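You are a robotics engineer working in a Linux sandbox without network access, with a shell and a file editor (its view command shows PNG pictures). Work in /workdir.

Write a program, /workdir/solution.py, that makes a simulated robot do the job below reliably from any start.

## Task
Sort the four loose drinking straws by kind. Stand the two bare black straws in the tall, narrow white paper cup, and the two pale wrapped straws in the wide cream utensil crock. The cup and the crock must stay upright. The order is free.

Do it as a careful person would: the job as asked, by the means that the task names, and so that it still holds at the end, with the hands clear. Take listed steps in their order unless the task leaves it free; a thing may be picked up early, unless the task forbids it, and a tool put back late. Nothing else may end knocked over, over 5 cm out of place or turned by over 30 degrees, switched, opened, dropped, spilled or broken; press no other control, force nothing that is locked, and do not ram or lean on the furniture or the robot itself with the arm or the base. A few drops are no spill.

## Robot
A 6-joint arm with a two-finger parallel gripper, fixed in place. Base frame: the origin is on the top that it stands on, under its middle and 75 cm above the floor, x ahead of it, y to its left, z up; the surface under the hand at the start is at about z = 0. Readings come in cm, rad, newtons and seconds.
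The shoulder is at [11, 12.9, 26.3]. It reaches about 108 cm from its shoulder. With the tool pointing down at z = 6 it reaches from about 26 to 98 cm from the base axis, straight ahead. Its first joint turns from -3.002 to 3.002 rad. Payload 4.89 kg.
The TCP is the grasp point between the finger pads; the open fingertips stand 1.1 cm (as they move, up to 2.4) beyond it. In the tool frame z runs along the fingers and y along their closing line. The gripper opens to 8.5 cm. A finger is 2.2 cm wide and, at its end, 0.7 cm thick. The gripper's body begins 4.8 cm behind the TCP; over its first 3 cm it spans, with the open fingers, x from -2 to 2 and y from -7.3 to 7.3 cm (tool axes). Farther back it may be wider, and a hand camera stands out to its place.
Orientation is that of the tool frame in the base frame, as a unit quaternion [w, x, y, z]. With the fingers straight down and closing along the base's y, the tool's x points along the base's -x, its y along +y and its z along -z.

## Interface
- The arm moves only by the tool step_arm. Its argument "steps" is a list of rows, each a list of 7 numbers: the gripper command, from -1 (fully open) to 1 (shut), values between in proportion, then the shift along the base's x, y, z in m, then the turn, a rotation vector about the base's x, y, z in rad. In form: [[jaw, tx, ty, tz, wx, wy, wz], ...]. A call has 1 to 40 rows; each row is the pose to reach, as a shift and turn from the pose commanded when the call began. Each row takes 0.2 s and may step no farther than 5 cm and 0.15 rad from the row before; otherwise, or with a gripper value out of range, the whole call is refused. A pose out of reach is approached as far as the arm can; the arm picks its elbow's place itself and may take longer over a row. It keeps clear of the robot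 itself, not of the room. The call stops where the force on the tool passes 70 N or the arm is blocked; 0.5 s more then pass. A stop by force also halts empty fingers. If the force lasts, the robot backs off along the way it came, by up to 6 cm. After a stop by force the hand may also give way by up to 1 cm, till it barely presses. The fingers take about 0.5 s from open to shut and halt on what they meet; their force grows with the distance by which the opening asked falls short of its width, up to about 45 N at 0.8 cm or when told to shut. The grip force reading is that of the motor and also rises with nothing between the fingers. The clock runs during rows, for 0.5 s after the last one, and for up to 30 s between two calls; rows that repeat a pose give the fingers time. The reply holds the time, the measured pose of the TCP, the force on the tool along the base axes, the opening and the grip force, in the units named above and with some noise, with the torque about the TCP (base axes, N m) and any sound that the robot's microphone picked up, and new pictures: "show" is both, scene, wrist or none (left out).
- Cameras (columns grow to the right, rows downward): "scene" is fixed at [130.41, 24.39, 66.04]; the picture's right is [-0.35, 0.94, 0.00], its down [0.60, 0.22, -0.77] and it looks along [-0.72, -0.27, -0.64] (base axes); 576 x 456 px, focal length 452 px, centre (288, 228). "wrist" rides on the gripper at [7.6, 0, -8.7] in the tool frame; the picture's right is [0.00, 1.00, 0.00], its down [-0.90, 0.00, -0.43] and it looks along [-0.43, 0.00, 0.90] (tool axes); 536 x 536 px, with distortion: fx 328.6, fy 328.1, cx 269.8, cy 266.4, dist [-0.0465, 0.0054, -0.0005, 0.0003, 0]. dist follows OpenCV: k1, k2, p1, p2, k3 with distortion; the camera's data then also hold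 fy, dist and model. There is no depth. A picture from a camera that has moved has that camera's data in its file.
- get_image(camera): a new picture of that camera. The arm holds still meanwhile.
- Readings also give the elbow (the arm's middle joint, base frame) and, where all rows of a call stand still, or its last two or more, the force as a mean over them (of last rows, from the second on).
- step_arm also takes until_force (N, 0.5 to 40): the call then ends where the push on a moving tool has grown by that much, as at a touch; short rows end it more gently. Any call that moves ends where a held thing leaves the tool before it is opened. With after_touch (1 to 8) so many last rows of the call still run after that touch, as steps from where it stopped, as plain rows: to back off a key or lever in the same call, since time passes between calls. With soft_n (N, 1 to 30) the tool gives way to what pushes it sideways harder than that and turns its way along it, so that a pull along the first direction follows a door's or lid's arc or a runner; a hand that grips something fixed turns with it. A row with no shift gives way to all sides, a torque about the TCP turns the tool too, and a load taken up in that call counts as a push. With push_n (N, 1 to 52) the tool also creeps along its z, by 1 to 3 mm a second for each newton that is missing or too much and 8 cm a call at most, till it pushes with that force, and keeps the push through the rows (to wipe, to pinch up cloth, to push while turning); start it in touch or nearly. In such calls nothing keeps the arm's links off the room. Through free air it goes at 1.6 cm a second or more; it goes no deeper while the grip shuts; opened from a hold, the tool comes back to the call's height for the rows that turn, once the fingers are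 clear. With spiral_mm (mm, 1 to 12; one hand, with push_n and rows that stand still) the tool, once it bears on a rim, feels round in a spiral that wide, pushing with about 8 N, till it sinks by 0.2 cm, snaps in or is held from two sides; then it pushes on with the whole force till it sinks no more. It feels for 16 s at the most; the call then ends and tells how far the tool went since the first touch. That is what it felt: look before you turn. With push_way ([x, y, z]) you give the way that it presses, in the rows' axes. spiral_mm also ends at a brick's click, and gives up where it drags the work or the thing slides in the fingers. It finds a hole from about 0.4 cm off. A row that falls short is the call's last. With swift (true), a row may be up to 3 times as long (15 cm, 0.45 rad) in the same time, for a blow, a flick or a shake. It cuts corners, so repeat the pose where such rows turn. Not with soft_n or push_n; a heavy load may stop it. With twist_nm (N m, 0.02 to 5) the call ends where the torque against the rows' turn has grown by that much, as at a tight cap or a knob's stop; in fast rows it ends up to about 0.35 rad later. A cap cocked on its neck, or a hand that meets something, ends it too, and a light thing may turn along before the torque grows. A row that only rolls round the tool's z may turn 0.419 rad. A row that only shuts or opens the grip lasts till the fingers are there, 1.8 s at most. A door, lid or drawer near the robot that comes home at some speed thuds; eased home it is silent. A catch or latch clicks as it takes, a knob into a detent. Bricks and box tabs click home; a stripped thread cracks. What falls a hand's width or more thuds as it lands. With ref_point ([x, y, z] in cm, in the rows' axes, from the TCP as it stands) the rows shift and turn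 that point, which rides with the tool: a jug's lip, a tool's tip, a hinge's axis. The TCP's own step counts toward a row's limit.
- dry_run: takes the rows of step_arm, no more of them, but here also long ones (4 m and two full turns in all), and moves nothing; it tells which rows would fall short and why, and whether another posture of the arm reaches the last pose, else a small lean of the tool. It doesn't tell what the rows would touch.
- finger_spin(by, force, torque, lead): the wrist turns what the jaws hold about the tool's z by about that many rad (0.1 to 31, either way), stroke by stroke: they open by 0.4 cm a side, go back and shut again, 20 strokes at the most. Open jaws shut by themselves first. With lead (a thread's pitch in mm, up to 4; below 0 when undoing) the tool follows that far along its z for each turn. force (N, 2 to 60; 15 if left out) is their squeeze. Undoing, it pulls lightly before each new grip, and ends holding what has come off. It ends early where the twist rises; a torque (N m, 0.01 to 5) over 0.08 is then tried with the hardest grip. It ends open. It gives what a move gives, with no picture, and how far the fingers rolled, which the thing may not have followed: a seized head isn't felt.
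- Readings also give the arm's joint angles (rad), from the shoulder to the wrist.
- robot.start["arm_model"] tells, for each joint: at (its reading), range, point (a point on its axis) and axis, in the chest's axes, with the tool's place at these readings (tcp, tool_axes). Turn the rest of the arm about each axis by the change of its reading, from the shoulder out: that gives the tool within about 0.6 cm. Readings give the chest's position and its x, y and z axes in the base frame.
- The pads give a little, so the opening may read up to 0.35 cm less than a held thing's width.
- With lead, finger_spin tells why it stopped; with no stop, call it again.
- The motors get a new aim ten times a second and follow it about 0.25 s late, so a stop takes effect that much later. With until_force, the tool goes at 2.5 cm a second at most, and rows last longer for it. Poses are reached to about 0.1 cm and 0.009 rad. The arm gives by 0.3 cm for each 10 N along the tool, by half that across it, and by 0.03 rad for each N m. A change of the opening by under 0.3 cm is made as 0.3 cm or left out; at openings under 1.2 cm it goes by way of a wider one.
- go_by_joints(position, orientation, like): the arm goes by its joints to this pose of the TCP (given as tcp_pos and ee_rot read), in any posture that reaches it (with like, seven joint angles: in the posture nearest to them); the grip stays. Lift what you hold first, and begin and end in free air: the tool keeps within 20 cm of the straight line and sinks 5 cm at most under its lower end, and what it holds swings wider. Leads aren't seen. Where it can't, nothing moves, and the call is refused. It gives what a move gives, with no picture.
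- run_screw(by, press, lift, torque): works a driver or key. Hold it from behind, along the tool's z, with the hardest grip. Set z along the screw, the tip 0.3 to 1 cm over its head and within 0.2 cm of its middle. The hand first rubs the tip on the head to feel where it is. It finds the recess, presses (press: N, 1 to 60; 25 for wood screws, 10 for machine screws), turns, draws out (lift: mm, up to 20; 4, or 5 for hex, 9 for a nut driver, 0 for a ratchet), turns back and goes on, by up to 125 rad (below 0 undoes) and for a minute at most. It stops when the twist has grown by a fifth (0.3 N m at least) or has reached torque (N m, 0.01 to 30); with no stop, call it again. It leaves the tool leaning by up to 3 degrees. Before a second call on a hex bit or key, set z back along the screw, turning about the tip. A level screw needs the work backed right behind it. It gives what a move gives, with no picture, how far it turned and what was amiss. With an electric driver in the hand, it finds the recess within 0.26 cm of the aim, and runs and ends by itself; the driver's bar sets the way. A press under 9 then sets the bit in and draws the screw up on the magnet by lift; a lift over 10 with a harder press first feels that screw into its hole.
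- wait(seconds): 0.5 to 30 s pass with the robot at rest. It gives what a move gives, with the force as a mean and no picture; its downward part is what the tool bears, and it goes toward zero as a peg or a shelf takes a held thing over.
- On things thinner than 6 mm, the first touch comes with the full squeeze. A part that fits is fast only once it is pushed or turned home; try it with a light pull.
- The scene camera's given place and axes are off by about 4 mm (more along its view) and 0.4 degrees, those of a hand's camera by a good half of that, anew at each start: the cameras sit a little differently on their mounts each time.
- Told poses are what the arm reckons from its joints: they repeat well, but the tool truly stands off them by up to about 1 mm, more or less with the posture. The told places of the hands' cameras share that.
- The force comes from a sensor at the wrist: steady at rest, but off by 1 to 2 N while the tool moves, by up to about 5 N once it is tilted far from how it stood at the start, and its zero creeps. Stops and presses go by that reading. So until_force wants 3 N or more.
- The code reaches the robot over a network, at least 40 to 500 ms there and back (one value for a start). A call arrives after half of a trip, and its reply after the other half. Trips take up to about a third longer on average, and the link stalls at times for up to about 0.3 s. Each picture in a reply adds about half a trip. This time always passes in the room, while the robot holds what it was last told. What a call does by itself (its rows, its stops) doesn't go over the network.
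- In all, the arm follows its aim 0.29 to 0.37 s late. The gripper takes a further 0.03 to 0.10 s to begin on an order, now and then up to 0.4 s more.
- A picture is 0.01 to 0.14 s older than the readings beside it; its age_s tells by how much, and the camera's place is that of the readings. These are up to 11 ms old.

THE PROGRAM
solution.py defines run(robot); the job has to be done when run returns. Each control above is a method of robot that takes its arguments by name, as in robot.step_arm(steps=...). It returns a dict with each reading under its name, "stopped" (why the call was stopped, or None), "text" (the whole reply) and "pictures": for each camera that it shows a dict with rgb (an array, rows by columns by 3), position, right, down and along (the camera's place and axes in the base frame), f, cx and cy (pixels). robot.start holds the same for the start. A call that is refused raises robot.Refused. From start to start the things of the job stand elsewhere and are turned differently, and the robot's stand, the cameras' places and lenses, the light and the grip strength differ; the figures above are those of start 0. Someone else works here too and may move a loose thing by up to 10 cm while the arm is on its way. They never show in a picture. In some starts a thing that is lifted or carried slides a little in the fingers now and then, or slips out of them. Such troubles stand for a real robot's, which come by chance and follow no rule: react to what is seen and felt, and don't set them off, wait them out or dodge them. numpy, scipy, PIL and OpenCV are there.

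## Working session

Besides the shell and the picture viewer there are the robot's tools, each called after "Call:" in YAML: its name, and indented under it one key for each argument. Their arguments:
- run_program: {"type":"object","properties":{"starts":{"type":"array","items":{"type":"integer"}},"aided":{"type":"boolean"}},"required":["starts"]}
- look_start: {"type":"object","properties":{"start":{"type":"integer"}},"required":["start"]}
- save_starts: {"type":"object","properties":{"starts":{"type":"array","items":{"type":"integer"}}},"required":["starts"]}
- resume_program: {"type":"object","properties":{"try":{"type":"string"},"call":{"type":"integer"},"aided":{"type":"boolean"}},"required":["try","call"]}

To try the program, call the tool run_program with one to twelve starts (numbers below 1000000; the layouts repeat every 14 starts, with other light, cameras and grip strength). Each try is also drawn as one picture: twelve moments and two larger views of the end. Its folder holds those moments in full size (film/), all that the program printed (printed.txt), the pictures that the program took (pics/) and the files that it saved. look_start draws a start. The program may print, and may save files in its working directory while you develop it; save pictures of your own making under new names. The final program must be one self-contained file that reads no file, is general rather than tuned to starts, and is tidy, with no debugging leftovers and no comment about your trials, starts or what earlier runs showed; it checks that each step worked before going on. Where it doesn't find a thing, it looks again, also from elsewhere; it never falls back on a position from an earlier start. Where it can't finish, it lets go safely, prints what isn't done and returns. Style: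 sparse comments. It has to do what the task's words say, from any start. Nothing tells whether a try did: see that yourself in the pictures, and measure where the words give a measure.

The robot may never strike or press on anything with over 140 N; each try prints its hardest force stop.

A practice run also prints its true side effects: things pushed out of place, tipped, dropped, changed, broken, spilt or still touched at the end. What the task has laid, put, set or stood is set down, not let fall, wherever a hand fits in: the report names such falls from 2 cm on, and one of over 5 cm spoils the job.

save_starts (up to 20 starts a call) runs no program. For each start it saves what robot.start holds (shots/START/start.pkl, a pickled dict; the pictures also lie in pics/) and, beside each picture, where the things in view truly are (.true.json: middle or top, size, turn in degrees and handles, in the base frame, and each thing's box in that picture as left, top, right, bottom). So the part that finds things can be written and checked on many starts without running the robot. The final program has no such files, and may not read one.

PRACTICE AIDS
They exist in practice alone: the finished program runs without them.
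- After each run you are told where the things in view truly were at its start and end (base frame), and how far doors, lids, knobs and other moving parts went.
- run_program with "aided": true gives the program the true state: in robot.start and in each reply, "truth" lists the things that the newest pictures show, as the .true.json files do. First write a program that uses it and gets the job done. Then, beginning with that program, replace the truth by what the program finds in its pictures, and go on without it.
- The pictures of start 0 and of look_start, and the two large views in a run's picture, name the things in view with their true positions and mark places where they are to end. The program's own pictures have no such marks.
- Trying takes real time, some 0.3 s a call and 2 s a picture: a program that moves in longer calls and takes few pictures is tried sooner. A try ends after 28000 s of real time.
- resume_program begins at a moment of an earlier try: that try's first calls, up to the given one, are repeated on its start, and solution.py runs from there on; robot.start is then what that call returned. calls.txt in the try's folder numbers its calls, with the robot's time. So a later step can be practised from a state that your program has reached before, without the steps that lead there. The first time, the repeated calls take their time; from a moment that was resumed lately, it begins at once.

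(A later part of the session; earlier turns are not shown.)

```bash
cd /workdir && cat src/*.py > solution.py && md5sum solution.py && cat solution.py | sed -n 1,700p
```

```text
ed4ba94f111c9ea297432c7ea5182782  solution.py
"""Sort loose drinking straws: bare black ones into the paper cup, wrapped ones into the crock.

A straw is pinched near one end with the hand leaning along it, swung upright, lowered to the
vessel's floor and let go. Lengths are in cm, in the base frame.
"""
from dataclasses import dataclass, field

import cv2
import numpy as np
from scipy import optimize
from scipy.spatial.transform import Rotation

UP = np.array([0.0, 0.0, 1.0])


@dataclass(frozen=True)
class Shape:
    name: str
    height: float
    rim: float
    foot: float
    mouth: float
    floor: float
    floor_radius: float


@dataclass(frozen=True)
class Kind:
    name: str
    length: float
    width: float
    pale: bool
    home: Shape

    @property
    def free(self):
        """Length from the pinch to the tip, which keeps the fingers above the vessel's rim."""
        return self.home.height + 3.4


CUP = Shape("paper cup", height=14.5, rim=4.55, foot=3.0, mouth=4.15, floor=0.6, floor_radius=2.8)
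CROCK = Shape("utensil crock", height=15.8, rim=6.35, foot=6.0, mouth=5.1, floor=1.0, floor_radius=5.2)
BARE = Kind("black straw", length=21.0, width=0.6, pale=False, home=CUP)
WRAPPED = Kind("wrapped straw", length=23.5, width=0.7, pale=True, home=CROCK)
KINDS = (BARE, WRAPPED)
LYING_Z = 0.9


@dataclass(eq=False)
class Straw:
    kind: Kind
    ends: np.ndarray
    quality: float = 1.0

    @property
    def middle(self):
        return self.ends.mean(0)

    @property
    def axis(self):
        return unit(self.ends[1] - self.ends[0])

    def distance(self, points):
        offset = points - self.ends[0]
        along = np.clip(offset @ self.axis, 0, np.linalg.norm(self.ends[1] - self.ends[0]))
        return np.linalg.norm(offset - along[..., None] * self.axis, axis=-1)

    def points(self, count):
        return np.linspace(*self.ends, count)


@dataclass(eq=False)
class Vessel:
    kind: Kind
    xy: np.ndarray = None
    straws: list = field(default_factory=list)
    let_go: int = 0

    @property
    def shape(self):
        return self.kind.home

    def move_to(self, xy):
        for straw in self.straws:
            straw.ends[:, :2] += xy - self.xy
        self.xy = xy

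    def posts(self):
        """The vessel and the straws in it as upright posts (xy, radius, height)."""
        tops = [(point[:2], 0.5, point[2]) for straw in self.straws for point in straw.points(9)[6:]]
        return [(self.xy, self.shape.rim, self.shape.height)] + tops


def unit(v):
    return v / np.linalg.norm(v, axis=-1, keepdims=True)


def heading(angle):
    angle = np.asarray(angle, float)
    return np.stack([np.cos(angle), np.sin(angle), np.zeros_like(angle)], -1)


def bearing(v):
    return float(np.arctan2(v[1], v[0]))


def lifted(xy, z):
    return np.array([xy[0], xy[1], z], float)


def in_reach(places):
    distance = np.linalg.norm(places[..., :2], axis=-1)
    return (distance > 22) & (distance < 120) & (places[..., 0] > -5)


def square_grid(reach, step):
    ticks = np.arange(-reach, reach + step / 2, step)
    return np.stack(np.meshgrid(ticks, ticks), -1).reshape(-1, 2)


# ---------------------------------------------------------------- pictures

def sample(image, uv):
    flat = np.asarray(uv, np.float32).reshape(-1, 2)
    count = len(flat)
    flat = np.vstack([flat, np.zeros((-count % 1024, 2), np.float32)]).reshape(-1, 1024, 2)
    out = cv2.remap(image, flat, None, cv2.INTER_LINEAR, borderMode=cv2.BORDER_REPLICATE)
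    return out.reshape(-1, *image.shape[2:])[:count].reshape(*np.shape(uv)[:-1], *image.shape[2:])


class View:
    """One picture with its camera."""

    def __init__(self, picture):
        self.rgb = np.asarray(picture["rgb"], np.float32)
        self.pos = np.array(picture["position"], float)
        self.axes = np.array([picture["right"], picture["down"], picture["along"]], float)
        self.f = np.array([picture["f"], picture.get("fy", picture["f"])], float)
        self.c = np.array([picture["cx"], picture["cy"]], float)
        self.dist = np.array(picture.get("dist", np.zeros(5)), float)
        self.size = np.array(self.rgb.shape[1::-1])
        self.white = self.rgb.min(2)
        self.clear = np.zeros(self.white.shape, np.float32)
        self.clear[2:-2, 2:-2] = 1
        self._slopes = {}

    def project(self, points):
        c = (np.asarray(points, float) - self.pos) @ self.axes.T
        depth = np.maximum(c[..., 2], 0.01)
        x, y = np.clip(c[..., 0] / depth, -2, 2), np.clip(c[..., 1] / depth, -2, 2)
        k1, k2, p1, p2, k3 = self.dist
        r2 = x * x + y * y
        gain = 1 + r2 * (k1 + r2 * (k2 + r2 * k3))
        u = x * gain + 2 * p1 * x * y + p2 * (r2 + 2 * x * x)
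        v = y * gain + 2 * p2 * x * y + p1 * (r2 + 2 * y * y)
        return np.stack([u, v], -1) * self.f + self.c

    def rays(self, uv):
        matrix = np.array([[self.f[0], 0, self.c[0]], [0, self.f[1], self.c[1]], [0, 0, 1]])
        flat = cv2.undistortPoints(np.asarray(uv, float).reshape(-1, 1, 2), matrix, self.dist)
        return unit(np.c_[flat.reshape(-1, 2), np.ones(len(flat))] @ self.axes)

    def on_level(self, uv, z):
        rays = self.rays(uv)
        return self.pos + rays * (z - self.pos[2]) / np.minimum(rays[:, 2:], -1e-3)

    def shows(self, uv):
        return sample(self.clear, uv) > 0.5

    def mask_hand(self, tcp, frame, opening):
        """Mark the part of a wrist picture that the gripper covers."""
        rows, columns = np.mgrid[:self.size[1]:4, :self.size[0]:4] + 1.5
        rays = self.rays(np.dstack([columns, rows])) @ frame
        eye = (self.pos - tcp) @ frame
        covered = np.zeros(len(rays), bool)
        for face in (1.2, 0.0, -1.2):
            hit = eye + rays * (face - eye[0]) / np.minimum(rays[:, :1], -1e-3)
            behind = 2.6 - 1.2 * (opening / 8.5) ** 2 - hit[:, 2]
            beside = np.abs(hit[:, 1]) - opening / 2
            covered |= (behind > 0) & (beside > -0.15) & (beside < 1 + behind) | (hit[:, 2] < -4.8)
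        self.clear *= cv2.resize(np.float32(~covered).reshape(rows.shape), tuple(self.size.tolist()))

    def mask_vessel(self, vessel):
        """Mark the part that a vessel and the straws in it cover."""
        ring = heading(np.arange(0, 6.28, 0.3))
        shape = vessel.shape
        parts = [np.vstack([lifted(vessel.xy, 0) + shape.foot * ring,
                            lifted(vessel.xy, shape.height) + shape.rim * ring])]
        parts += [np.vstack([end + 0.8 * ring for end in straw.ends]) for straw in vessel.straws]
        for points in parts:
            if np.all((points - self.pos) @ self.axes[2] > 3):
                cv2.fillConvexPoly(self.clear, cv2.convexHull(np.int32(self.project(points))), 0)

    def scale(self, point):
        """Pixels for each cm at a point."""
        return self.f[0] / max((point - self.pos) @ self.axes[2], 5.0)

    def slopes(self, sigma):
        """Direction in which the picture gets whiter, fading out where the edge is faint."""
        if sigma not in self._slopes:
            soft = cv2.GaussianBlur(self.white, (0, 0), sigma)
            g = np.dstack([cv2.Sobel(soft, -1, 1, 0), cv2.Sobel(soft, -1, 0, 1)]) / 8
            self._slopes[sigma] = g / (np.linalg.norm(g, axis=2, keepdims=True) + 8 / sigma)
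        return self._slopes[sigma]


# ---------------------------------------------------------------- finding the vessels

def outline_match(view, shape, places, sigma):
    """For each place: how well the picture's edges follow the vessel's outline, and how much of it is in view."""
    base = np.c_[places, np.zeros(len(places))][:, None]
    offset = view.pos[:2] - places
    facing = np.arctan2(offset[:, 1], offset[:, 0])[:, None]
    taper = (shape.rim - 0.2 - shape.foot) / shape.height
    graze = (shape.foot + taper * view.pos[2]) / np.maximum(np.linalg.norm(offset, axis=1), 0.1)
    spread = np.arccos(np.minimum(graze, 0.99))[:, None]
    levels = np.linspace(1.0, shape.height - 2, 9)[None]
    curves = [(facing + np.linspace(0, 2 * np.pi, 40, endpoint=False), shape.rim, shape.height, True),
              (facing + spread * np.linspace(-0.9, 0.9, 10), shape.foot, 0.3, False),
              (facing + spread + 0 * levels, shape.foot + taper * levels, levels, False),
              (facing - spread + 0 * levels, shape.foot + taper * levels, levels, False)]
    total, seen, count = 0.0, 0.0, 0.0
    for angle, radius, z, is_rim in curves:
        axis = base + (z + 0 * angle)[..., None] * UP
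        points = axis + (radius + 0 * angle)[..., None] * heading(angle)
        uv = view.project(points)
        tangent = np.gradient(uv, axis=1)
        normal = unit(tangent[..., ::-1] * [1, -1] + 1e-9)
        normal *= np.sign(np.sum(normal * (view.project(axis) - uv), -1))[..., None]
        edge = np.sum(sample(view.slopes(sigma), uv) * normal, -1)
        if is_rim:
            # Against a white ground only the rim's inner edge shows.
            inner = view.project(axis + shape.mouth * heading(angle))
            edge = np.maximum(edge, -np.sum(sample(view.slopes(sigma), inner) * normal, -1) - 0.1)
            exposed = np.ones(angle.shape, bool)
        else:
            share = (shape.height - points[..., 2:]) / np.maximum(view.pos[2] - points[..., 2:], 1e-3)
            crossing = points + (view.pos - points) * share - base
            exposed = np.linalg.norm(crossing[..., :2], axis=-1) > shape.rim + 0.2
        visible = exposed & view.shows(uv)
        total += np.sum(edge * visible, 1)
        seen += visible.sum(1)
        count += exposed.sum(1)
    return total / np.maximum(seen, 0.45 * count), seen / count


def paleness(view, shape, xy):
    """Share of the vessel's mouth that looks white or cream."""
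    ring = np.concatenate([r * shape.rim * heading(np.arange(0, 6.28, 0.4)) for r in (0.3, 0.6, 0.8)])
    uv = view.project(lifted(xy, shape.height) + ring)
    colour = sample(view.rgb, uv)[view.shows(uv)]
    if len(colour) < 6:
        return 0.0
    return float(np.mean((colour.min(1) > 85) & (colour.min(1) > 0.72 * colour.max(1))))


def settle_vessel(view, shape, xy):
    pixel = 1 / view.scale(lifted(xy, shape.height))
    for reach, step, sigma in ((6, 1.5, 2.0), (2, 0.5, 1.2)):
        places = xy + square_grid(reach * pixel, step * pixel)
        match, _ = outline_match(view, shape, places, sigma)
        xy = places[np.argmax(match)]
    return xy, float(match.max()) * min(1.0, paleness(view, shape, xy) / 0.5)


def best_vessels(view, shape, places, sigma, count):
    match = np.concatenate([outline_match(view, shape, part, sigma)[0]
                            for part in np.array_split(places, len(places) // 2000 + 1)])
    found = []
    while len(found) < count and match.max() > 0.1:
        xy = places[np.argmax(match)]
        match[np.linalg.norm(places - xy, axis=1) < 3] = 0
        found.append(settle_vessel(view, shape, xy))
    return sorted(found, key=lambda item: -item[1])


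def vessels_anywhere(view, shape):
    """Likely places within the arm's reach, best first, each with its match."""
    soft = cv2.GaussianBlur(view.rgb, (0, 0), 2)
    pale = (soft.min(2) > 90) & (soft.min(2) > 0.72 * soft.max(2))
    pale = cv2.dilate(pale.astype(np.uint8), np.ones((9, 9), np.uint8))
    uv = np.argwhere(pale[::3, ::3])[:, ::-1] * 3.0
    if not len(uv):
        return []
    places = view.on_level(uv, shape.height)[:, :2]
    places = places[in_reach(places)]
    return best_vessels(view, shape, places, 2.0, 6) if len(places) else []


def vessel_near(view, shape, xy, reach):
    scale = view.scale(lifted(xy, shape.height))
    sigma = float(np.clip(np.round(0.3 * scale), 2, 4))
    found = best_vessels(view, shape, xy + square_grid(reach, min(1.5 * sigma / scale, 0.6)), sigma, 3)
    return found[0] if found else (xy, 0.0)


# ---------------------------------------------------------------- finding the straws

def ramp(value, low, high):
    return np.clip((value - low) / (high - low), 0, 1)


def bands(image, step, core, flank, gap):
    """Means of a band along the rows' direction and of its two flanks; step is the rows' spacing in cm."""
    def mean(width):
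        return cv2.GaussianBlur(image, (1, 0), 0, sigmaY=width / step / 3)

    shift = int(round(gap / step))
    sides = cv2.copyMakeBorder(mean(flank), shift, shift, 0, 0, cv2.BORDER_REPLICATE)
    return mean(core), sides[:-2 * shift], sides[2 * shift:]


def straw_evidence(rgb, kind, step):
    """Where a straw runs along the rows: 0 to 1, with a small extra that peaks on its centre line."""
    red, green, blue = cv2.split(rgb)
    tint = bands(blue / (red + 1), step, 0.3, 0.3, 0.6)[0]
    if kind.pale:
        core, left, right = bands(np.log(np.minimum(red, blue) + 10), step, 0.5, 0.3, 0.7)
        contrast = core - np.maximum(left, right)
        # Little contrast is left where the picture burns out.
        full = 0.12 - 0.075 * ramp(core, np.log(250), np.log(260))
        return (ramp(contrast, full / 4, full) + 0.3 * ramp(contrast, 0, 1.5)) * ramp(tint, 0.8, 0.9) * (core > 4.85)
    light = np.log((red + green + blue) / 3 + 10)
    core, left, right = bands(light, step, 0.45, 0.3, 0.6)
    shadow = np.minimum(left, right) - core
    # On a dark top a black straw shows only by the glint along its back.
    core, left, right = bands(light, step, 0.15, 0.15, 0.3)
    glint = np.minimum(core - (left + right) / 2, 2 * (core - np.maximum(left, right)))
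    glint *= (core < 4.95) * ramp(tint, 0.75, 0.9)
    return np.maximum(ramp(shadow, 0.15, 0.4) + 0.3 * ramp(shadow, 0, 1.5),
                      ramp(glint, 0.06, 0.18) + 0.3 * ramp(glint, 0, 0.6))


def ribbon(view, straw, along, across):
    """Points on a band around a straw that faces the camera, and their pixels."""
    normal = unit(np.cross(straw.axis, straw.middle - view.pos))
    points = straw.ends[0] + along[None, :, None] * straw.axis + across[:, None, None] * normal
    return points, view.project(points)


def best_line(evidence, share, plays):
    """Row at each column of the straight line that gathers most evidence where share runs from 0 to 1.

    At these two ends the line stays within plays rows of the middle.
    """
    used = np.flatnonzero((share > 0) & (share < 1))
    first, last = (v.reshape(-1, 1) for v in np.meshgrid(*(np.arange(-play, play + 1) for play in plays)))
    rows = len(evidence) // 2 + first * (1 - share) + last * share
    rows = np.clip(np.round(rows), 0, len(evidence) - 1).astype(int)
    return rows[np.argmax(evidence[rows[:, used], used].sum(1))]


def best_run(gain):
    total = np.r_[0, np.cumsum(gain)]
    last = int(np.argmax(total - np.minimum.accumulate(total)))
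    return int(np.argmin(total[:last + 1])), last


@dataclass
class Sighting:
    """The stretch of a straw that one picture shows, and which of its ends are the straw's own."""
    straw: Straw
    eye: np.ndarray
    true_ends: list


def looks_like(kind, rgb, flanks):
    """Whether a line has a straw's colour and the same ground on both sides, unlike a crack or an edge."""
< truncated lines 370-416 >
...] * stride, heading(angle + np.pi / 2)[:2] * step])
        origin = reach - basis @ size / 2
        turned = cv2.warpAffine(top_view, np.c_[basis, origin] / step, size,
                                flags=cv2.INTER_LINEAR | cv2.WARP_INVERSE_MAP)
        for kind in KINDS:
            evidence = np.minimum(straw_evidence(turned[..., :3], kind, step), 1) * (turned[..., 3] > 0.9)
            evidence = cv2.dilate(evidence, np.ones((2 * int(0.16 / step) + 1, 1), np.uint8))
            count = int(kind.length / stride) | 1
            kernel = np.r_[[-1.5] * 4, 0, 0, np.ones(count), 0, 0, [-1.5] * 4] / count
            score = cv2.filter2D(evidence, -1, np.float32(kernel)[None], borderType=cv2.BORDER_CONSTANT)
            for _ in range(8):
                _, best, _, (column, row) = cv2.minMaxLoc(score)
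                if best < 0.42:
                    break
                score[max(row - int(0.6 / step), 0):row + int(0.6 / step), max(column - count, 0):column + count] = 0
                middle = lifted(centre - reach + origin + basis @ (column, row), LYING_Z)
                found.append(Straw(kind, middle + np.outer([-0.5, 0.5], heading(angle) * kind.length), best))
    return sorted(found, key=lambda straw: -straw.quality)


def runs_along(a, b, within):
    return np.median(b.distance(a.points(9))) < within


def lying_straws(view, centre, reach, step=0.08):
    """Sightings of the straws that lie on the table or the tray."""
    tried, found = [], []
    for guess in line_candidates(view, np.asarray(centre[:2]), reach, step):
        if len(tried) == 24 or any(other.kind is guess.kind and runs_along(guess, other, 0.6) for other in tried):
            continue
        tried.append(guess)
        seen = trace(view, guess)
        seen = seen and trace(view, seen.straw)
        if seen is None:
            continue
        seen.straw.ends = view.on_level(view.project(seen.straw.ends), LYING_Z)
        share = np.linalg.norm(np.diff(seen.straw.ends, axis=0)) / guess.kind.length
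        shortest = 0.85 if all(seen.true_ends) else 0.55
        if any(seen.true_ends) and shortest < share < 1.15 and seen.straw.quality > 0.85:
            found.append(seen)
    # The shadow beside a wrapped straw can pass for a black one, so wrapped ones come first.
    kept = []
    for seen in sorted(found, key=lambda seen: (not seen.straw.kind.pale, -seen.straw.quality)):
        if not any(runs_along(seen.straw, other.straw, 0.4 if other.straw.kind is seen.straw.kind else 1.1)
                   for other in kept):
            kept.append(seen)
    return kept


def locate(sightings):
    """The straw, at its full length, that best explains sightings from one or more places."""
    newest = sightings[-1]
    kind, axis = newest.straw.kind, newest.straw.axis

    def misfit(values):
        ends = values.reshape(2, 3)
        errors = [(np.linalg.norm(ends[1] - ends[0]) - kind.length) / 0.15,
                  (ends[:, 2].mean() - LYING_Z) / 1.0, (ends[1, 2] - ends[0, 2]) / 1.0]
        for seen in sightings:
            order = slice(None, None, 1 if seen.straw.axis @ axis > 0 else -1)
            rays = unit(seen.straw.ends[order] - seen.eye)
            normal = unit(np.cross(*rays))
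            for end, ray, is_true in zip(ends - seen.eye, rays, seen.true_ends[order]):
                noise = 0.012 * np.linalg.norm(end) * (0.6 if seen is newest else 1.0)
                errors += [end @ normal / noise, is_true * (end @ np.cross(normal, ray)) / noise]
        return errors

    fit = optimize.least_squares(misfit, newest.straw.ends.ravel(), loss="soft_l1")
    return Straw(kind, fit.x.reshape(2, 3), newest.straw.quality)


def held_tip(view, free):
    """Tip of a held straw's free part as it shows against a vessel, taken to have turned about the pinch; or None."""
    step, length = 0.05, np.linalg.norm(free.ends[1] - free.ends[0])
    along = np.arange(6, length + 8, 0.1)
    _, uv = ribbon(view, free, along, np.arange(-4.5, 4.5, step))
    red, green, blue = cv2.split(np.log(cv2.blur(sample(view.rgb, uv), (3, 1)) + 10))
    core, left, right = bands(3 * (blue - red) if free.kind.pale else -green / 3, step, 0.4, 0.3, 0.7)
    full = 0.12 if free.kind.pale else 0.3
    rows = best_line((core - np.maximum(left, right)).clip(0, 1.5 * full), along / length, (5, 50))
    line = rows, np.arange(len(along))
    profile = ramp(core - np.minimum(left, right), full / 4, full)[line]
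    backed = (np.maximum(*bands(red, step, 0.4, 0.3, 0.7)[1:]) > 4.3)[line] & view.shows(uv[line])
    first, last = best_run(np.where(backed, profile - 0.55, -0.1))
    if last - first < 15 or backed[last:last + 5].sum() < 5:
        return None
    ray = view.rays(uv[line][last - 1])[0]
    nearest = view.pos + ray * ((free.ends[0] - view.pos) @ ray)
    return nearest + ray * np.sqrt(length ** 2 - np.sum((nearest - free.ends[0]) ** 2))


def standing_straws(view, kind, xy):
    """Up to two straws that stand on their vessel's floor and lean on its rim, seen from above."""
    shape = kind.home
    feet = square_grid(shape.floor_radius, 0.6)
    feet = feet[np.linalg.norm(feet, axis=1) < shape.floor_radius]
    feet = (np.c_[feet, np.zeros(len(feet))] + lifted(xy, shape.floor))[:, None]
    rests = lifted(xy, shape.height) + (shape.mouth - kind.width / 2) * heading(np.radians(np.arange(0, 360, 3)))
    feet, axes = (v.reshape(-1, 3) for v in np.broadcast_arrays(feet, unit(rests - feet)))
    normals = np.cross(axes, unit(feet - view.pos))
    broadside = np.linalg.norm(normals, axis=1)
    feet, axes, normals, broadside = (v[broadside > 0.1] for v in (feet, axes, normals, broadside))
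    normals = unit(normals)
    # A black straw shows against the cup's wall, a wrapped one by its tint and where it stands out over the rim.
    top = kind.length - 0.7 if kind.pale else shape.height - 1.5
    points = feet[:, None] + axes[:, None] * np.linspace(1, top, 16)[:, None]
    soft = np.log(cv2.GaussianBlur(view.rgb, (0, 0), 0.8) + 10)
    cues = np.dstack([soft[..., 2], 3 * (soft[..., 2] - soft[..., 0])]) if kind.pale else -soft[..., 1:2] / 3
    core, left, right = (sample(cues, view.project(points + side * normals[:, None])) for side in (0, -0.7, 0.7))
    ridge = (core - np.maximum(left, right)).reshape(*points.shape[:2], -1).max(-1)
    crossing = points + (view.pos - points) * (shape.height - points[..., 2:]) / (view.pos[2] - points[..., 2:])
    radius = np.linalg.norm(crossing[..., :2] - xy, axis=-1)
    exposed = (points[..., 2] > shape.height) | (radius < shape.mouth)
    evidence = (ramp(ridge, 0.04, 0.14) + 0.1 * ramp(ridge, 0, 1)) * exposed
    if kind.pale:
        # The shade round the crock's floor has a wrapper's tint, so the top has to show beyond the rim.
        evidence *= (radius[:, -1:] > shape.rim + 0.5) & (evidence[:, -1:] > 0.5)
    found = []
    while len(found) < 2:
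        score = evidence.sum(1) / np.maximum(exposed.sum(1), 10)
        if score.max() < 0.6:
            break
        best = int(np.argmax(broadside * (score > score.max() - 0.07)))
        found.append(Straw(kind, feet[best] + np.outer([0, kind.length], axes[best]), float(score.max())))
        offsets, onward = points - feet[best], np.cross(unit(feet[best] - view.pos), normals[best])
        evidence *= (np.abs(offsets @ normals[best]) > kind.width) | (offsets @ onward < -0.5)
    return found


# ---------------------------------------------------------------- arm geometry and paths

def tool_frame(azimuth, tilt):
    """Fingers down with the camera on the side of the azimuth, then pointed that way by tilt."""
    ahead = heading(azimuth)
    z = np.sin(tilt) * ahead - np.cos(tilt) * UP
    x = np.cos(tilt) * ahead + np.sin(tilt) * UP
    return np.column_stack([x, np.cross(z, x), z])


def triad(first, second):
    normal = unit(np.cross(first, second))
    return np.column_stack([first, normal, np.cross(first, normal)])


def chain(a, b, count, radius):
    """Spheres (x, y, z, r) from a to b; a and b may hold many poses."""
    a, b = np.broadcast_arrays(np.asarray(a, float), np.asarray(b, float))
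    centres = a[..., None, :] + (b - a)[..., None, :] * np.linspace(0, 1, count)[:, None]
    return np.concatenate([centres, np.full(centres.shape[:-1] + (1,), radius)], -1)


def sphere_gap(a, b):
    gap = np.linalg.norm(a[..., :, None, :3] - b[..., None, :, :3], axis=-1)
    return (gap - a[..., :, None, 3] - b[..., None, :, 3]).min((-1, -2))


def post_gap(spheres, xy, radius, height):
    beside = np.linalg.norm(spheres[..., :2] - xy, axis=-1) - radius
    above = spheres[..., 2] - height
    outside = np.hypot(np.maximum(beside, 0), np.maximum(above, 0))
    return (outside + np.minimum(np.maximum(beside, above), 0) - spheres[..., 3]).min(-1)


class Body:
    """Kinematics of the arm with its elbow up, and its bulk as spheres."""

    HAND = np.vstack([chain([0, 0, -26], [0, 0, -11], 5, 4.7), chain([0, -4.5, -5], [0, 4.5, -5], 5, 2.4),
                      chain([4.5, 0, -11], [7.8, 0, -10], 2, 2.8)])
    FINGERS = np.vstack([chain([0, side, -2], [0, side, 1.2], 3, 1.3) for side in (-1.4, 1.4)])
    STAND = np.array([[-12, -22, -50], [16.5, 13.5, 10.5]])
    POLE = np.array([-8.0, -17.0])

    def __init__(self, start):
        model = start["arm_model"]
        points = np.array(model["point"]) + start["chest position"]
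        side = np.array(model["axis"][1])

        def span(a, b):
            return np.linalg.norm(np.cross(points[b] - points[a], side))

        self.base = lifted(points[0], points[1][2])
        self.upper, self.fore = span(1, 3), span(3, 4)
        self.offset = (points[5] - points[0]) @ side
        self.knuckle = abs((points[6] - points[5]) @ model["axis"][5])
        self.hand = (np.add(model["tcp"], start["chest position"]) - points[5]) @ model["axis"][6]
        self.limits = np.delete(np.array(model["range"]), 2, 0)

    def links(self, q):
        q = np.asarray(q, float)
        s = [q[..., i, None] for i in range(6)]
        out = heading(q[..., 0])
        side = np.cross(UP, out)
        elbow = self.base + self.upper * (np.sin(s[1]) * out + np.cos(s[1]) * UP)
        wrist = elbow + self.fore * (np.sin(s[1] + s[2]) * out + np.cos(s[1] + s[2]) * UP)
        pitch = s[1] + s[2] - s[3]
        neck = np.cos(pitch) * out - np.sin(pitch) * UP
        z = np.cos(s[4]) * side + np.sin(s[4]) * np.cross(side, neck)
        x = -np.cos(s[5]) * neck - np.sin(s[5]) * np.cross(z, neck)
        tcp = wrist + self.offset * side + self.knuckle * neck + self.hand * z
        return side, elbow, wrist, neck, tcp, np.stack([x, np.cross(z, x), z], -1)

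    def pose(self, q):
        return self.links(q)[4:]

    def solve(self, tcp, frame):
        """Joint angles for a pose, or None where it is out of reach or close to a singular posture."""
        x, z = frame[:, 0], frame[:, 2]
        centre = tcp - self.hand * z - self.base
        radius = np.hypot(centre[0], centre[1])
        if radius < self.offset + 6:
            return None
        q1 = bearing(centre) - np.arcsin(self.offset / radius)
        out, side = heading(q1), heading(q1 + np.pi / 2)
        if abs(z @ side) > 0.93:
            return None
        neck = unit(np.cross(z, side))
        wrist = centre - self.knuckle * neck
        ahead, above = wrist @ out, wrist[2]
        bend = (ahead ** 2 + above ** 2 - self.upper ** 2 - self.fore ** 2) / (2 * self.upper * self.fore)
        if abs(bend) > 0.96:
            return None
        q3 = np.arccos(bend)
        q2 = np.arctan2(ahead, above) - np.arctan2(self.fore * np.sin(q3), self.upper + self.fore * bend)
        q = np.array([q1, q2, q3, q2 + q3 - np.arctan2(-neck[2], neck @ out), np.arccos(z @ side),
                      np.arctan2(-x @ np.cross(z, neck), -x @ neck)])
        return q if self.slack(q) > 0.03 else None

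    def slack(self, q):
        return min(np.min(q - self.limits[:, 0]), np.min(self.limits[:, 1] - q))

    def spheres(self, q, load=None):
        side, elbow, wrist, neck, tcp, frame = self.links(q)

        def ride(spheres):
            centres = tcp[..., None, :] + spheres[:, :3] @ np.swapaxes(frame, -1, -2)
            return np.concatenate([centres, spheres[:, 3:] + 0 * centres[..., :1]], -1)

        bend = wrist + self.offset * side
        upper = chain(self.base + self.offset * side, elbow + self.offset * side, 8, 6.0)
        fore = chain(elbow, wrist, 10, 4.6)
        knuckles = np.concatenate([chain(wrist - 2.5 * side, bend, 5, 4.6),
                                   chain(bend - 2 * neck, bend + self.knuckle * neck, 4, 4.6)], -2)
        tips = ride(self.FINGERS if load is None else np.vstack([self.FINGERS, load]))
        return upper, fore, knuckles, ride(self.HAND), tips

    def post_clearance(self, q, posts, load=None):
        """Least gap to upright posts (xy, radius, height)."""
        everything = np.concatenate(self.spheres(q, load), -2)
        return min([post_gap(everything, *post).min() for post in posts], default=np.inf)

    def clearance(self, q, posts, load=None):
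        """Least gap to the table, the stand, the arm itself and the posts."""
        upper, fore, knuckles, hand, tips = self.spheres(q, load)
        bulk = np.concatenate([fore, knuckles, hand], -2)
        outer = np.concatenate([bulk[..., 4:, :], tips], -2)
        beyond = np.maximum(np.maximum(self.STAND[0] - outer[..., :3], outer[..., :3] - self.STAND[1]), 0)
        gaps = [bulk[..., 2] - bulk[..., 3],
                np.linalg.norm(beyond, axis=-1) - outer[..., 3],
                post_gap(outer, self.base[:2], 7.5, self.base[2] + 7),
                post_gap(np.concatenate([upper, bulk, tips], -2), self.POLE, 4.0, 150.0),
                sphere_gap(np.concatenate([hand, tips], -2), upper) - 2.0,
                sphere_gap(knuckles, upper) - 0.5,
                sphere_gap(np.concatenate([hand[..., 3:, :], tips], -2), fore) + 1.5]
        return min(self.post_clearance(q, posts, load), *map(np.min, gaps))

    @staticmethod
    def swing(a, b):
        count = int(np.abs(b - a).max() / 0.03) + 2
        return a + (b - a) * np.linspace(0, 1, count)[:, None]

    def glide(self, a, b, point):
        """From posture a to b with a point of the hand on a straight line, or None."""
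        tcp, frames = self.pose(self.swing(a, b))
        line = np.linspace(tcp[0] + frames[0] @ point, tcp[-1] + frames[-1] @ point, len(tcp))
        path = [self.solve(p - frame @ point, frame) for p, frame in zip(line, frames)]
        if any(q is None for q in path) or np.abs(np.diff(path, axis=0)).max() > 0.12:
            return None

    def raised(self, q, height):
        tcp, frame = self.pose(q)
        if tcp[2] >= height:
            return q
        inward = unit(lifted(self.base - tcp, 0))
        for back in (0, 5, 10, 20):
            higher = self.solve(lifted(tcp, height) + back * inward, frame)
```

```bash
cd /workdir && sed -n 700,1293p solution.py
```

```text
            higher = self.solve(lifted(tcp, height) + back * inward, frame)
            if higher is not None and np.abs(higher - q).max() < 1.5:
                return higher
        return q

    def route(self, a, b, posts, load=None):
        """Joint path from a to b that keeps clear of everything known, or None."""
        point = np.zeros(3) if load is None else load[:, :3].mean(0)
        wanted = min(3.0, self.clearance(np.array([a, b]), posts, load) - 0.3)
        ends = np.vstack([self.FINGERS] if load is None else [self.FINGERS, load])[:, :3]

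        def lowest(q):
            tcp, frame = self.pose(q)
            return (tcp[:, 2:] + frame[:, 2] @ ends.T).min()

        floor = min(12.0, lowest(np.array([a, b])) - 0.3)
        options = [[a, b]] + [[a, self.raised(a, z), self.raised(b, z), b] for z in (15, 22, 30, 38, 46, 55)]
        for turn in (a[0], b[0], (a[0] + b[0]) / 2):
            tucked = np.array([turn, -0.1, 1.65, 1.55, np.pi / 2, (a[5] + b[5]) / 2])
            options.append([a, self.raised(a, 35), tucked, self.raised(b, 35), b])
        for straight in (True, False):
            for stops in options:
                legs = [self.glide(p, q, point) if straight else self.swing(p, q) for p, q in zip(stops, stops[1:])]
                if any(leg is None for leg in legs):
                    continue
                path = np.vstack(legs)
                if lowest(path) >= floor and self.clearance(path, posts, load) >= wanted:
                    return path
        return None


# ---------------------------------------------------------------- driving the arm

class Setback(Exception):
    """A step did not work out; the job goes on from a fresh look."""


class Arm:
    def __init__(self, robot):
        self.robot = robot
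        self.body = Body(robot.start)
        self.state = robot.start
        self.jaw = -1.0
        self.camera = (robot.start["pictures"]["wrist"]["position"] - self.tcp) @ self.frame

    @property
    def tcp(self):
        return np.array(self.state["tcp_pos"], float)

    @property
    def frame(self):
        return Rotation.from_quat(np.roll(self.state["ee_rot"], -1)).as_matrix()

    @property
    def joints(self):
        return np.delete(np.array(self.state["joint angles"], float), 2)

    @property
    def opening(self):
        return self.state["opening"]

    def send(self, poses, **options):
        """Run through poses; returns why the arm stopped, or None."""
        tcp, frame = self.tcp, self.frame
        for first in range(0, len(poses), 25):
            batch = poses[first:first + 25]
            rows = [np.r_[self.jaw, (p - tcp) / 100, Rotation.from_matrix(r @ frame.T).as_rotvec()].tolist()
                    for p, r in batch]
            self.state = self.robot.step_arm(steps=rows, **options)
            if self.state["stopped"]:
                return self.state["stopped"]
            tcp, frame = batch[-1]
            if np.linalg.norm(self.tcp - tcp) > 1.5:
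                raise Setback("the arm fell short of its aim")
        return None

    def follow(self, path):
        """Drive along a joint path, gently at its two ends."""
        tcp, frames = self.body.pose(path)
        turns = Rotation.from_matrix(frames[1:] @ np.swapaxes(frames[:-1], 1, 2)).magnitude()
        cost = np.max([np.linalg.norm(np.diff(tcp, axis=0), axis=1) / 3.8, turns / 0.115,
                       np.abs(np.diff(path, axis=0)).max(1) / 0.14], 0)
        along = np.r_[0, np.cumsum(cost + 1e-6)]
        count = int(along[-1]) + 3
        speed = np.minimum(1.0, np.minimum(np.arange(count) + 1, np.arange(count, 0, -1)) / 3)
        marks = np.cumsum(speed) / speed.sum() * along[-1]
        rows = np.column_stack([np.interp(marks, along, column) for column in path.T])
        return self.send(list(zip(*self.body.pose(np.vstack([rows, rows[-1]])))))

    def slide(self, tcp, frame=None, step=2.0, **options):
        """Straight move; returns why the arm stopped, or None."""
        start, facing = self.tcp, self.frame
        frame = facing if frame is None else frame
        turn = Rotation.from_matrix(frame @ facing.T).as_rotvec()
        count = int(max(np.linalg.norm(tcp - start) / step, np.linalg.norm(turn) / 0.06)) + 1
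        shares = np.r_[np.arange(1, count + 1) / count, 1.0]
        return self.send([(start + (tcp - start) * s, Rotation.from_rotvec(turn * s).as_matrix() @ facing)
                          for s in shares], **options)

    def set_jaw(self, width):
        self.jaw = float(np.clip(1 - 2 * width / 8.5, -1, 1))

    def grip(self, width):
        self.set_jaw(width)
        self.send([(self.tcp, self.frame)] * 4)

    def look(self, camera):
        view = View(self.robot.get_image(camera=camera)["pictures"][camera])
        if camera == "wrist":
            view.mask_hand(self.tcp, self.frame, self.opening)
        return view


# ---------------------------------------------------------------- choosing how to look, grasp and place

FINGERTIP = np.array([-1.1, 0.0, 2.33])
HOVER = 8.0
TILT_COSTS = {47: 0.0, 44: 0.45, 53: 0.9, 36: 6.0, 28: 9.0}


def spheres_of(straw):
    return None if straw is None else chain(*straw.ends, 12, 0.6)


def plan_look(arm, target, posts, held, turn):
    """Posture that shows a point from above; turn asks for a view from one side."""
    height = 50.0 if held is None else 57.0
    for aside in (turn, turn + 0.6, turn - 0.6):
        outward = bearing(target - arm.body.base) + aside
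        for slant in np.radians((16, -16, 24, 32, 40, 48) if turn else (0, 8, -8, 16, -16, 24, 32, 40, 48)):
            frame = tool_frame(outward + np.pi, np.radians(10) - slant)
            eye = lifted(target, height) - heading(outward) * (height - target[2]) * np.tan(slant)
            q = arm.body.solve(eye - frame @ arm.camera, frame)
            if q is not None and arm.body.clearance(q, posts, spheres_of(held)) > 3:
                return q
    return None


@dataclass
class Grasp:
    """A pinch on a straw whose second end is the free tip; tcp has the fingertips on the ground under it."""
    straw: Straw
    pinch: np.ndarray
    tcp: np.ndarray
    frame: np.ndarray
    hover: np.ndarray
    cost: float


def plan_grasp(arm, straw, posts, neighbours, failed):
    kind, options = straw.kind, []
    for ends in (straw.ends, straw.ends[::-1]):
        aimed = Straw(kind, ends)
        pinch = ends[1] - aimed.axis * kind.free
        room = min([other.distance(pinch) for other in neighbours], default=9.0)
        drawback = 2 * max(0.0, 3 - room) + 4 * sum(np.linalg.norm(pinch - point) < 3 for point in failed)
        for tilt, skew in [(tilt, skew) for tilt in TILT_COSTS for skew in (0, 3, -3, 6, -6, 9, -9)]:
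            frame = tool_frame(bearing(aimed.axis) + np.radians(skew), np.radians(tilt))
            tcp = pinch - UP * kind.width / 2 - frame @ FINGERTIP
            low, hover = (arm.body.solve(tcp + UP * z, frame) for z in (0, HOVER))
            if low is None or hover is None or np.abs(low - hover).max() > 1:
                continue
            postures = np.array([low, hover])
            gap = arm.body.clearance(postures, posts)
            if gap > 1.5:
                cost = drawback + TILT_COSTS[tilt] + 0.25 * abs(skew) + 0.6 * max(0.0, 4 - gap)
                cost += 0.1 * max(0.0, 12 - arm.body.post_clearance(postures, posts))
                cost += 0.15 * np.abs(hover - arm.joints).sum()
                options.append(Grasp(aimed, pinch, tcp, frame, hover, cost))
    return min(options, key=lambda grasp: grasp.cost, default=None)


@dataclass
class Placing:
    """The hand's pose with the straw's tip on the vessel's floor, and a posture that shows the tip against it."""
    tcp: np.ndarray
    frame: np.ndarray
    survey: np.ndarray
    cost: float


def plan_placings(arm, held, vessel, other_posts):
    """Ways to stand the held straw so that it rests just short of the rim, best first."""
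    body, shape, tip = arm.body, vessel.shape, held.ends[1]
    outward = bearing(lifted(vessel.xy, 0) - body.base)
    mouth, backdrop = lifted(vessel.xy, shape.height), lifted(vessel.xy, 5)
    options = []
    for swing in np.radians(np.arange(-120, 121, 20)):
        for twist in np.radians((0, 45, -45, 90, -90, 135, -135)):
            lean = heading(outward + swing + twist)
            foot = lifted(vessel.xy, shape.floor) + 0.25 * shape.floor_radius * lean
            down = unit(foot - mouth - (shape.mouth - 0.95) * lean)
            frame = triad(down, heading(outward + swing)) @ triad(held.axis, UP).T
            tcp = foot - frame @ tip
            over = tcp + UP * (shape.height + 2 - shape.floor)
            eye, sight = over + 2 * UP + frame @ arm.camera, frame @ (tip - arm.camera)
            survey = over + 2 * UP + backdrop - eye - sight * (backdrop[2] - eye[2]) / sight[2]
            stops = [survey, (survey + over) / 2, over, (over + tcp) / 2, tcp, tcp - 10 * frame[:, 2]]
            postures = [body.solve(stop, frame) for stop in stops]
            if any(q is None for q in postures) or np.abs(np.diff(postures, axis=0)).max() > 0.8:
                continue
            postures = np.array(postures)
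            gap = body.clearance(postures, other_posts)
            snug = body.post_clearance(postures, vessel.posts())
            swept = np.vstack([stop + held.points(20) @ frame.T for stop in np.linspace(survey, over, 8)]
                              + [np.linspace(foot - 18 * down, foot, 16) + UP * z for z in (0, 4)])
            apart = min([straw.distance(swept).min() for straw in vessel.straws], default=9.0)
            if gap > 2 and snug > 0.5:
                cost = max(0.0, 6 - gap) + max(0.0, 1.5 - snug) + 4 * max(0.0, 0.9 - apart) + abs(twist)
                cost += abs(swing + twist - (0.7 if vessel.straws else -0.7)) * 0.5 + 0.3 * abs(swing)
                options.append(Placing(tcp, frame, postures[0], cost))
    return sorted(options, key=lambda placing: placing.cost)


def sweep_spots(near):
    """Points that cover the table within reach, nearest first."""
    spots = [radius * heading(angle) for radius, count in ((42, 5), (68, 7), (94, 8))
             for angle in np.linspace(-1.4, 1.4, count)]
    return sorted(spots, key=lambda spot: np.linalg.norm(spot[:2] - near[:2]))


# ---------------------------------------------------------------- the job

class Job:
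    def __init__(self, robot):
        self.arm = Arm(robot)
        self.troubles = (Setback, robot.Refused)
        self.first_view = View(robot.start["pictures"]["scene"])
        self.vessels = {kind: Vessel(kind) for kind in (WRAPPED, BARE)}
        self.leads = []
        self.failed = []
        self.held = None
        self.grasp = None
        self.slipped = []

    def located(self):
        return [vessel for vessel in self.vessels.values() if vessel.xy is not None]

    def posts(self, without=None):
        return [post for vessel in self.located() if vessel is not without for post in vessel.posts()]

    def missing(self):
        return {kind: 2 - len(vessel.straws) for kind, vessel in self.vessels.items() if len(vessel.straws) < 2}

    def add_lead(self, point):
        self.leads = [point] + [lead for lead in self.leads if np.linalg.norm((lead - point)[:2]) > 14]

    # Moving

    def check_hold(self):
        if self.held is not None and self.arm.opening < 0.3:
            lost, self.held = self.held, None
            self.slipped.append(lost.kind)
            self.vessels[lost.kind].let_go += 1
            self.add_lead(self.arm.tcp + self.arm.frame @ lost.middle)
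            raise Setback(f"the {lost.kind.name} slipped out of the fingers")

    def check_move(self, stopped):
        self.check_hold()
        if stopped:
            raise Setback(f"the arm stopped: {stopped}")

    def route(self, q):
        return None if q is None else self.arm.body.route(self.arm.joints, q, self.posts(), spheres_of(self.held))

    def go(self, q):
        path = self.route(q)
        if path is None:
            raise Setback("no clear way to go")
        self.check_move(self.arm.follow(path))

    def slide(self, tcp, frame=None):
        self.check_move(self.arm.slide(tcp, frame))

    def feel(self, tcp, frame, step):
        """Move until something is touched; tells whether that happened."""
        touched = self.arm.slide(tcp, frame, step, until_force=3)
        self.check_hold()
        return bool(touched)

    def look_down(self, target, turn=0.0):
        """A wrist picture of a point from above, or None where the arm can't get there."""
        path = self.route(plan_look(self.arm, target, self.posts(), self.held, turn))
        if path is None:
            return None
        if self.held is None:
            self.arm.set_jaw(8.5)
        self.check_move(self.arm.follow(path))
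        return self.arm.look("wrist")

    # Vessels

    def taken(self, xy, vessel):
        return any(other is not vessel and np.linalg.norm(other.xy - xy) < 10 for other in self.located())

    def vessel_spots(self, vessel):
        if vessel.xy is not None:
            yield vessel.xy
        for xy, match in vessels_anywhere(self.arm.look("scene"), vessel.shape)[:4]:
            if match > 0.3 and not self.taken(xy, vessel):
                yield xy
        yield from sweep_spots([*self.leads, *self.scene_leads(self.first_view), self.arm.tcp][0])

    def find_vessel(self, vessel):
        """Find a vessel standing upright; returns a picture of it from above, or None."""
        for spot in self.vessel_spots(vessel):
            for _ in range(2):
                view = self.look_down(lifted(spot, 10))
                if view is None:
                    break
                xy, match = vessel_near(view, vessel.shape, spot[:2], 6)
                if match < 0.5:
                    xy, match = next(iter(vessels_anywhere(view, vessel.shape)), (xy, 0.0))
                if match < 0.35 or self.taken(xy, vessel):
                    break
                if match >= 0.5 and np.linalg.norm(xy - spot[:2]) < 5:
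                    vessel.move_to(xy)
                    return view
                spot = xy
        vessel.xy, vessel.straws = None, []
        print(f"no upright {vessel.shape.name} is to be seen")
        return None

    def inspect(self, vessel):
        """Find the straws that stand in a vessel, from more sides while there are fewer than were let go."""
        view = self.find_vessel(vessel)
        if view is None:
            return
        straws, expected = standing_straws(view, vessel.kind, vessel.xy), min(vessel.let_go, 2)
        for turn in (1.0, -1.0):
            view = self.look_down(lifted(vessel.xy, 10), turn) if len(straws) < expected else None
            if view is not None:
                xy, match = vessel_near(view, vessel.shape, vessel.xy, 2)
                if match > 0.4:
                    straws = max(straws, standing_straws(view, vessel.kind, xy), key=len)
        vessel.straws = straws[:expected]

    def watch_vessels(self):
        """Follow vessels that the scene camera shows in a new place; tells whether any has moved."""
        view, moved = self.arm.look("scene"), []
        for vessel in self.located():
            xy, match = vessel_near(view, vessel.shape, vessel.xy, 12)
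            if match > 0.55 and np.linalg.norm(xy - vessel.xy) > 4 and not self.taken(xy, vessel):
                vessel.move_to(xy)
                moved.append(vessel)
        for vessel in moved:
            self.inspect(vessel)
        return bool(moved)

    # Loose straws

    def loose_in(self, view, centre, reach, step=0.08):
        for vessel in self.located():
            view.mask_vessel(vessel)
        return [seen for seen in lying_straws(view, centre, reach, step) if in_reach(seen.straw.middle)]

    def scene_leads(self, view):
        """Middles of the groups of straws that a scene picture seems to show."""
        found = self.loose_in(view, (55, 0), 68, step=0.15)
        middles = np.array([seen.straw.middle for seen in found])
        spots = []
        while len(middles):
            near = np.linalg.norm(middles - middles[0], axis=1) < 23
            spots.append(middles[near].mean(0))
            middles = middles[~near]
        return spots

    def failures(self, straw):
        return sum(kind is straw.kind and straw.distance(point) < 2.5 for kind, point in self.failed)

    def search(self, spots, turn=0.0):
        for spot in list(spots):
            view = self.look_down(lifted(spot, LYING_Z), turn)
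            found = [] if view is None else self.loose_in(view, spot, 34)
            found = [seen for seen in found if self.failures(seen.straw) < 4
                     and self.vessels[seen.straw.kind].xy is not None]
            if found:
                self.add_lead(np.mean([seen.straw.middle for seen in found], 0))
                return min(found, key=lambda seen: (self.failures(seen.straw), -sum(seen.true_ends),
                                                    seen.straw.quality < 0.93, seen.straw.kind.pale))
        return None

    def search_widely(self):
        """Follow the scene camera, then look from other sides, as glare can hide a straw, then sweep the table."""
        seen = self.search(self.scene_leads(self.arm.look("scene")))
        if seen is None:
            spots = self.leads or self.scene_leads(self.first_view)
            seen = self.search(spots, 1.0) or self.search(spots, -1.0)
        return seen or self.search(sweep_spots([*self.leads, self.arm.tcp][0]))

    def next_straw(self):
        """A loose straw; None once both vessels are seen to be complete or no straw can be found."""
        while self.slipped:
            self.inspect(self.vessels[self.slipped.pop()])
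        seen = self.search(self.leads)
        if seen is None:
            for vessel in self.vessels.values():
                self.inspect(vessel)
            if any(vessel.kind in self.missing() for vessel in self.located()):
                seen = self.search_widely()
        return seen

    # Picking up

    def line_up(self, seen):
        """Hover over a straw until a fresh picture agrees with the planned grasp."""
        sightings, neighbours, settled = [seen], [], False
        kind = seen.straw.kind
        self.watch_vessels()
        for _ in range(5):
            straw = locate(sightings)
            self.grasp = grasp = plan_grasp(self.arm, straw, self.posts(), neighbours,
                                            [point for _, point in self.failed])
            if grasp is None:
                self.failed.append((kind, straw.middle))
                raise Setback(f"the {kind.name} can't be reached")
            if settled and np.abs(grasp.hover - self.arm.joints).max() < 0.2:
                return
            self.arm.set_jaw(2.6)
            self.go(grasp.hover)
            if self.watch_vessels():
                settled = False
                continue
            found = self.loose_in(self.arm.look("wrist"), straw.middle, 26)
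            seen = min((seen for seen in found if seen.straw.kind is kind), default=None,
                       key=lambda seen: np.mean(straw.distance(seen.straw.points(9))))
            if seen is None:
                break
            neighbours = [other.straw for other in found if other is not seen]
            unmoved = np.linalg.norm((locate([seen]).middle - straw.middle)[:2]) < 1.5
            sightings = sightings[-1:] + [seen] if unmoved else [seen]
            settled = unmoved and any(seen.true_ends)
        self.failed.append((kind, grasp.pinch))
        raise Setback(f"the {kind.name} isn't where it was")

    def roll_clear(self, grasp, on_rim):
        """Roll a straw away from a rim on which one finger has landed."""
        away = 3.2 * grasp.frame[:, 1]
        self.slide(on_rim + UP)
        self.arm.grip(2.6)
        self.slide(on_rim + UP + away)
        if self.feel(on_rim + away - 0.5 * UP, grasp.frame, 0.25):
            away = -away
        self.slide(self.arm.tcp + UP * 1.5)
        self.slide(on_rim + UP)
        self.feel(on_rim - UP, grasp.frame, 0.25)
        self.arm.slide(self.arm.tcp + away, step=0.14, push_n=3, push_way=[0, 0, -1])

    def pick(self, seen):
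        arm = self.arm
        self.line_up(seen)
        grasp, kind = self.grasp, seen.straw.kind
        arm.set_jaw(1.8 if self.failures(grasp.straw) else 2.6)
        self.failed.append((kind, grasp.pinch))
        self.slide(grasp.tcp + UP * HOVER, grasp.frame)
        self.slide(grasp.tcp + UP * 2.0, grasp.frame)
        touched = self.feel(grasp.tcp - UP * min(1.5, grasp.pinch[2] + 0.4), grasp.frame, 0.25)
        rise = (arm.tcp - grasp.tcp)[2]
        self.slide(arm.tcp + UP * 0.1)
        arm.grip(0)
        opening = arm.opening
        if not 0.3 < opening < 0.95:
            if opening <= 0.3 and rise > 0.5:
                self.roll_clear(grasp, grasp.tcp + UP * rise)
            raise Setback(f"the fingers closed to {opening:.1f} cm, not on one {kind.name}")
        tip = grasp.straw.ends[1]
        seen = trace(arm.look("wrist"), Straw(kind, np.array([grasp.pinch + 3 * grasp.straw.axis, tip])))
        if seen is None or seen.true_ends[1] and np.linalg.norm(seen.straw.ends[1] - tip) > 2.5:
            raise Setback(f"the {kind.name} doesn't lie in the fingers as planned")
        self.failed.pop()
        ends = grasp.straw.ends.copy()
        if touched and abs(rise) < 0.8:
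            ends[:, 2] += rise
        ends = (ends - arm.tcp) @ arm.frame
        # The pads turn a straw that lay askew part of the way into their own plane.
        ends[:, 1] = (ends[:, 1] - ((grasp.pinch - arm.tcp) @ arm.frame)[1]) / 2
        self.held = Straw(kind, ends)
        self.slide(arm.tcp + UP * HOVER)
        self.go(arm.body.raised(arm.joints, 21))

    # Standing

    def check_tip(self, view):
        """Tells whether the held straw's tip shows where it should; takes note of a straw that has turned."""
        arm, held, kind = self.arm, self.held, self.held.kind
        free = held.ends[1] - np.outer([kind.free, 0], held.axis)
        tip = held_tip(view, Straw(kind, arm.tcp + free @ arm.frame.T))
        if tip is None:
            return False
        tip = (tip - arm.tcp) @ arm.frame
        if np.linalg.norm(tip - free[1]) < 1.2:
            return True
        self.held = Straw(kind, tip - np.outer([kind.length, 0], unit(tip - free[0])))
        return False

    def approach(self, vessel, tried):
        """Bring the held straw's tip near the mouth, by an untried way; returns a placing that fits the picture."""
        for _ in range(5):
            if vessel.xy is None:
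                break
            placings = plan_placings(self.arm, self.held, vessel, self.posts(without=vessel))
            placings.sort(key=lambda p: sum(p.frame[:, 2] @ other.frame[:, 2] > 0.97 for other in tried))
            placing = next((p for p in placings[:12] if self.route(p.survey) is not None), None)
            if placing is None:
                raise Setback(f"the {vessel.shape.name} can't be reached")
            self.go(placing.survey)
            tried.append(placing)
            view = self.arm.look("wrist")
            xy, match = vessel_near(view, vessel.shape, vessel.xy, 3)
            if match < 0.35 or np.linalg.norm(xy - vessel.xy) > 2:
                self.find_vessel(vessel)
                continue
            placing.tcp += lifted(xy - vessel.xy, 0)
            vessel.move_to(xy)
            if self.check_tip(view):
                return placing
        raise Setback(f"the {vessel.kind.name} can't be lined up with the {vessel.shape.name}")

    def lower(self, vessel, placing):
        """Lower the straw through the mouth; tells whether its tip is down at the floor."""
        depth = vessel.shape.height - vessel.shape.floor
        self.slide(placing.tcp + UP * (depth + 2), placing.frame)
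        if self.feel(placing.tcp + UP * (depth - 4), placing.frame, 0.5):
            return False
        xy, match = vessel_near(self.arm.look("wrist"), vessel.shape, vessel.xy, 3)
        if match < 0.2 or np.linalg.norm(xy - vessel.xy) > 1.2:
            return False
        # A light cup that overhangs a crack tips if its floor is pressed, so stop just short of it.
        if self.feel(placing.tcp + UP * 0.7, placing.frame, 0.5):
            self.slide(self.arm.tcp + UP * 0.2)
        return (self.arm.tcp - placing.tcp)[2] < 3.0

    def place(self):
        arm, vessel, tried = self.arm, self.vessels[self.held.kind], []
        for _ in range(3):
            placing = self.approach(vessel, tried)
            if self.lower(vessel, placing):
                self.held = None
                vessel.let_go += 1
                arm.grip(3.2)
                self.slide(arm.tcp - 10 * placing.frame[:, 2])
                before = len(vessel.straws)
                self.inspect(vessel)
                if len(vessel.straws) <= before:
                    self.add_lead(placing.tcp)
                    raise Setback(f"the {vessel.kind.name} isn't seen standing in the {vessel.shape.name}")
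                return
            self.slide(lifted(arm.tcp, placing.tcp[2] + vessel.shape.height + 3))
            self.find_vessel(vessel)
        raise Setback(f"the {vessel.kind.name} doesn't go down into the {vessel.shape.name}")

    # Putting things right

    def put_down(self, go_back):
        arm, grasp = self.arm, self.grasp
        self.failed.append((grasp.straw.kind, grasp.pinch))
        if go_back:
            if 10 < arm.tcp[2] < 36:
                self.slide(lifted(arm.tcp, 38))
            self.go(grasp.hover)
        self.feel(lifted(arm.tcp, grasp.tcp[2] - 1.0), arm.frame, 0.4)
        self.held = None

    def recover(self):
        """Lay down what is held, if possible where it came from, and take the hand up and away."""
        for go_back in (True, True, False):
            try:
                if self.held is not None:
                    self.put_down(go_back)
                self.arm.grip(3.2)
                self.arm.slide(self.arm.tcp + UP * np.clip(36 - self.arm.tcp[2], 0, HOVER))
                return
            except self.troubles as trouble:
                print(trouble)

    def run(self):
        for _ in range(20):
            try:
                seen = self.next_straw()
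                if seen is None:
                    break
                self.pick(seen)
                self.place()
            except self.troubles as trouble:
                print(trouble)
                self.recover()
        for kind, count in self.missing().items():
            print(f"Not done: {count} {kind.name}(s) not seen standing in the {kind.home.name}.")
        if not self.missing():
            print("Done: two black straws stand in the cup and two wrapped straws in the crock.")


def run(robot):
    Job(robot).run()
```

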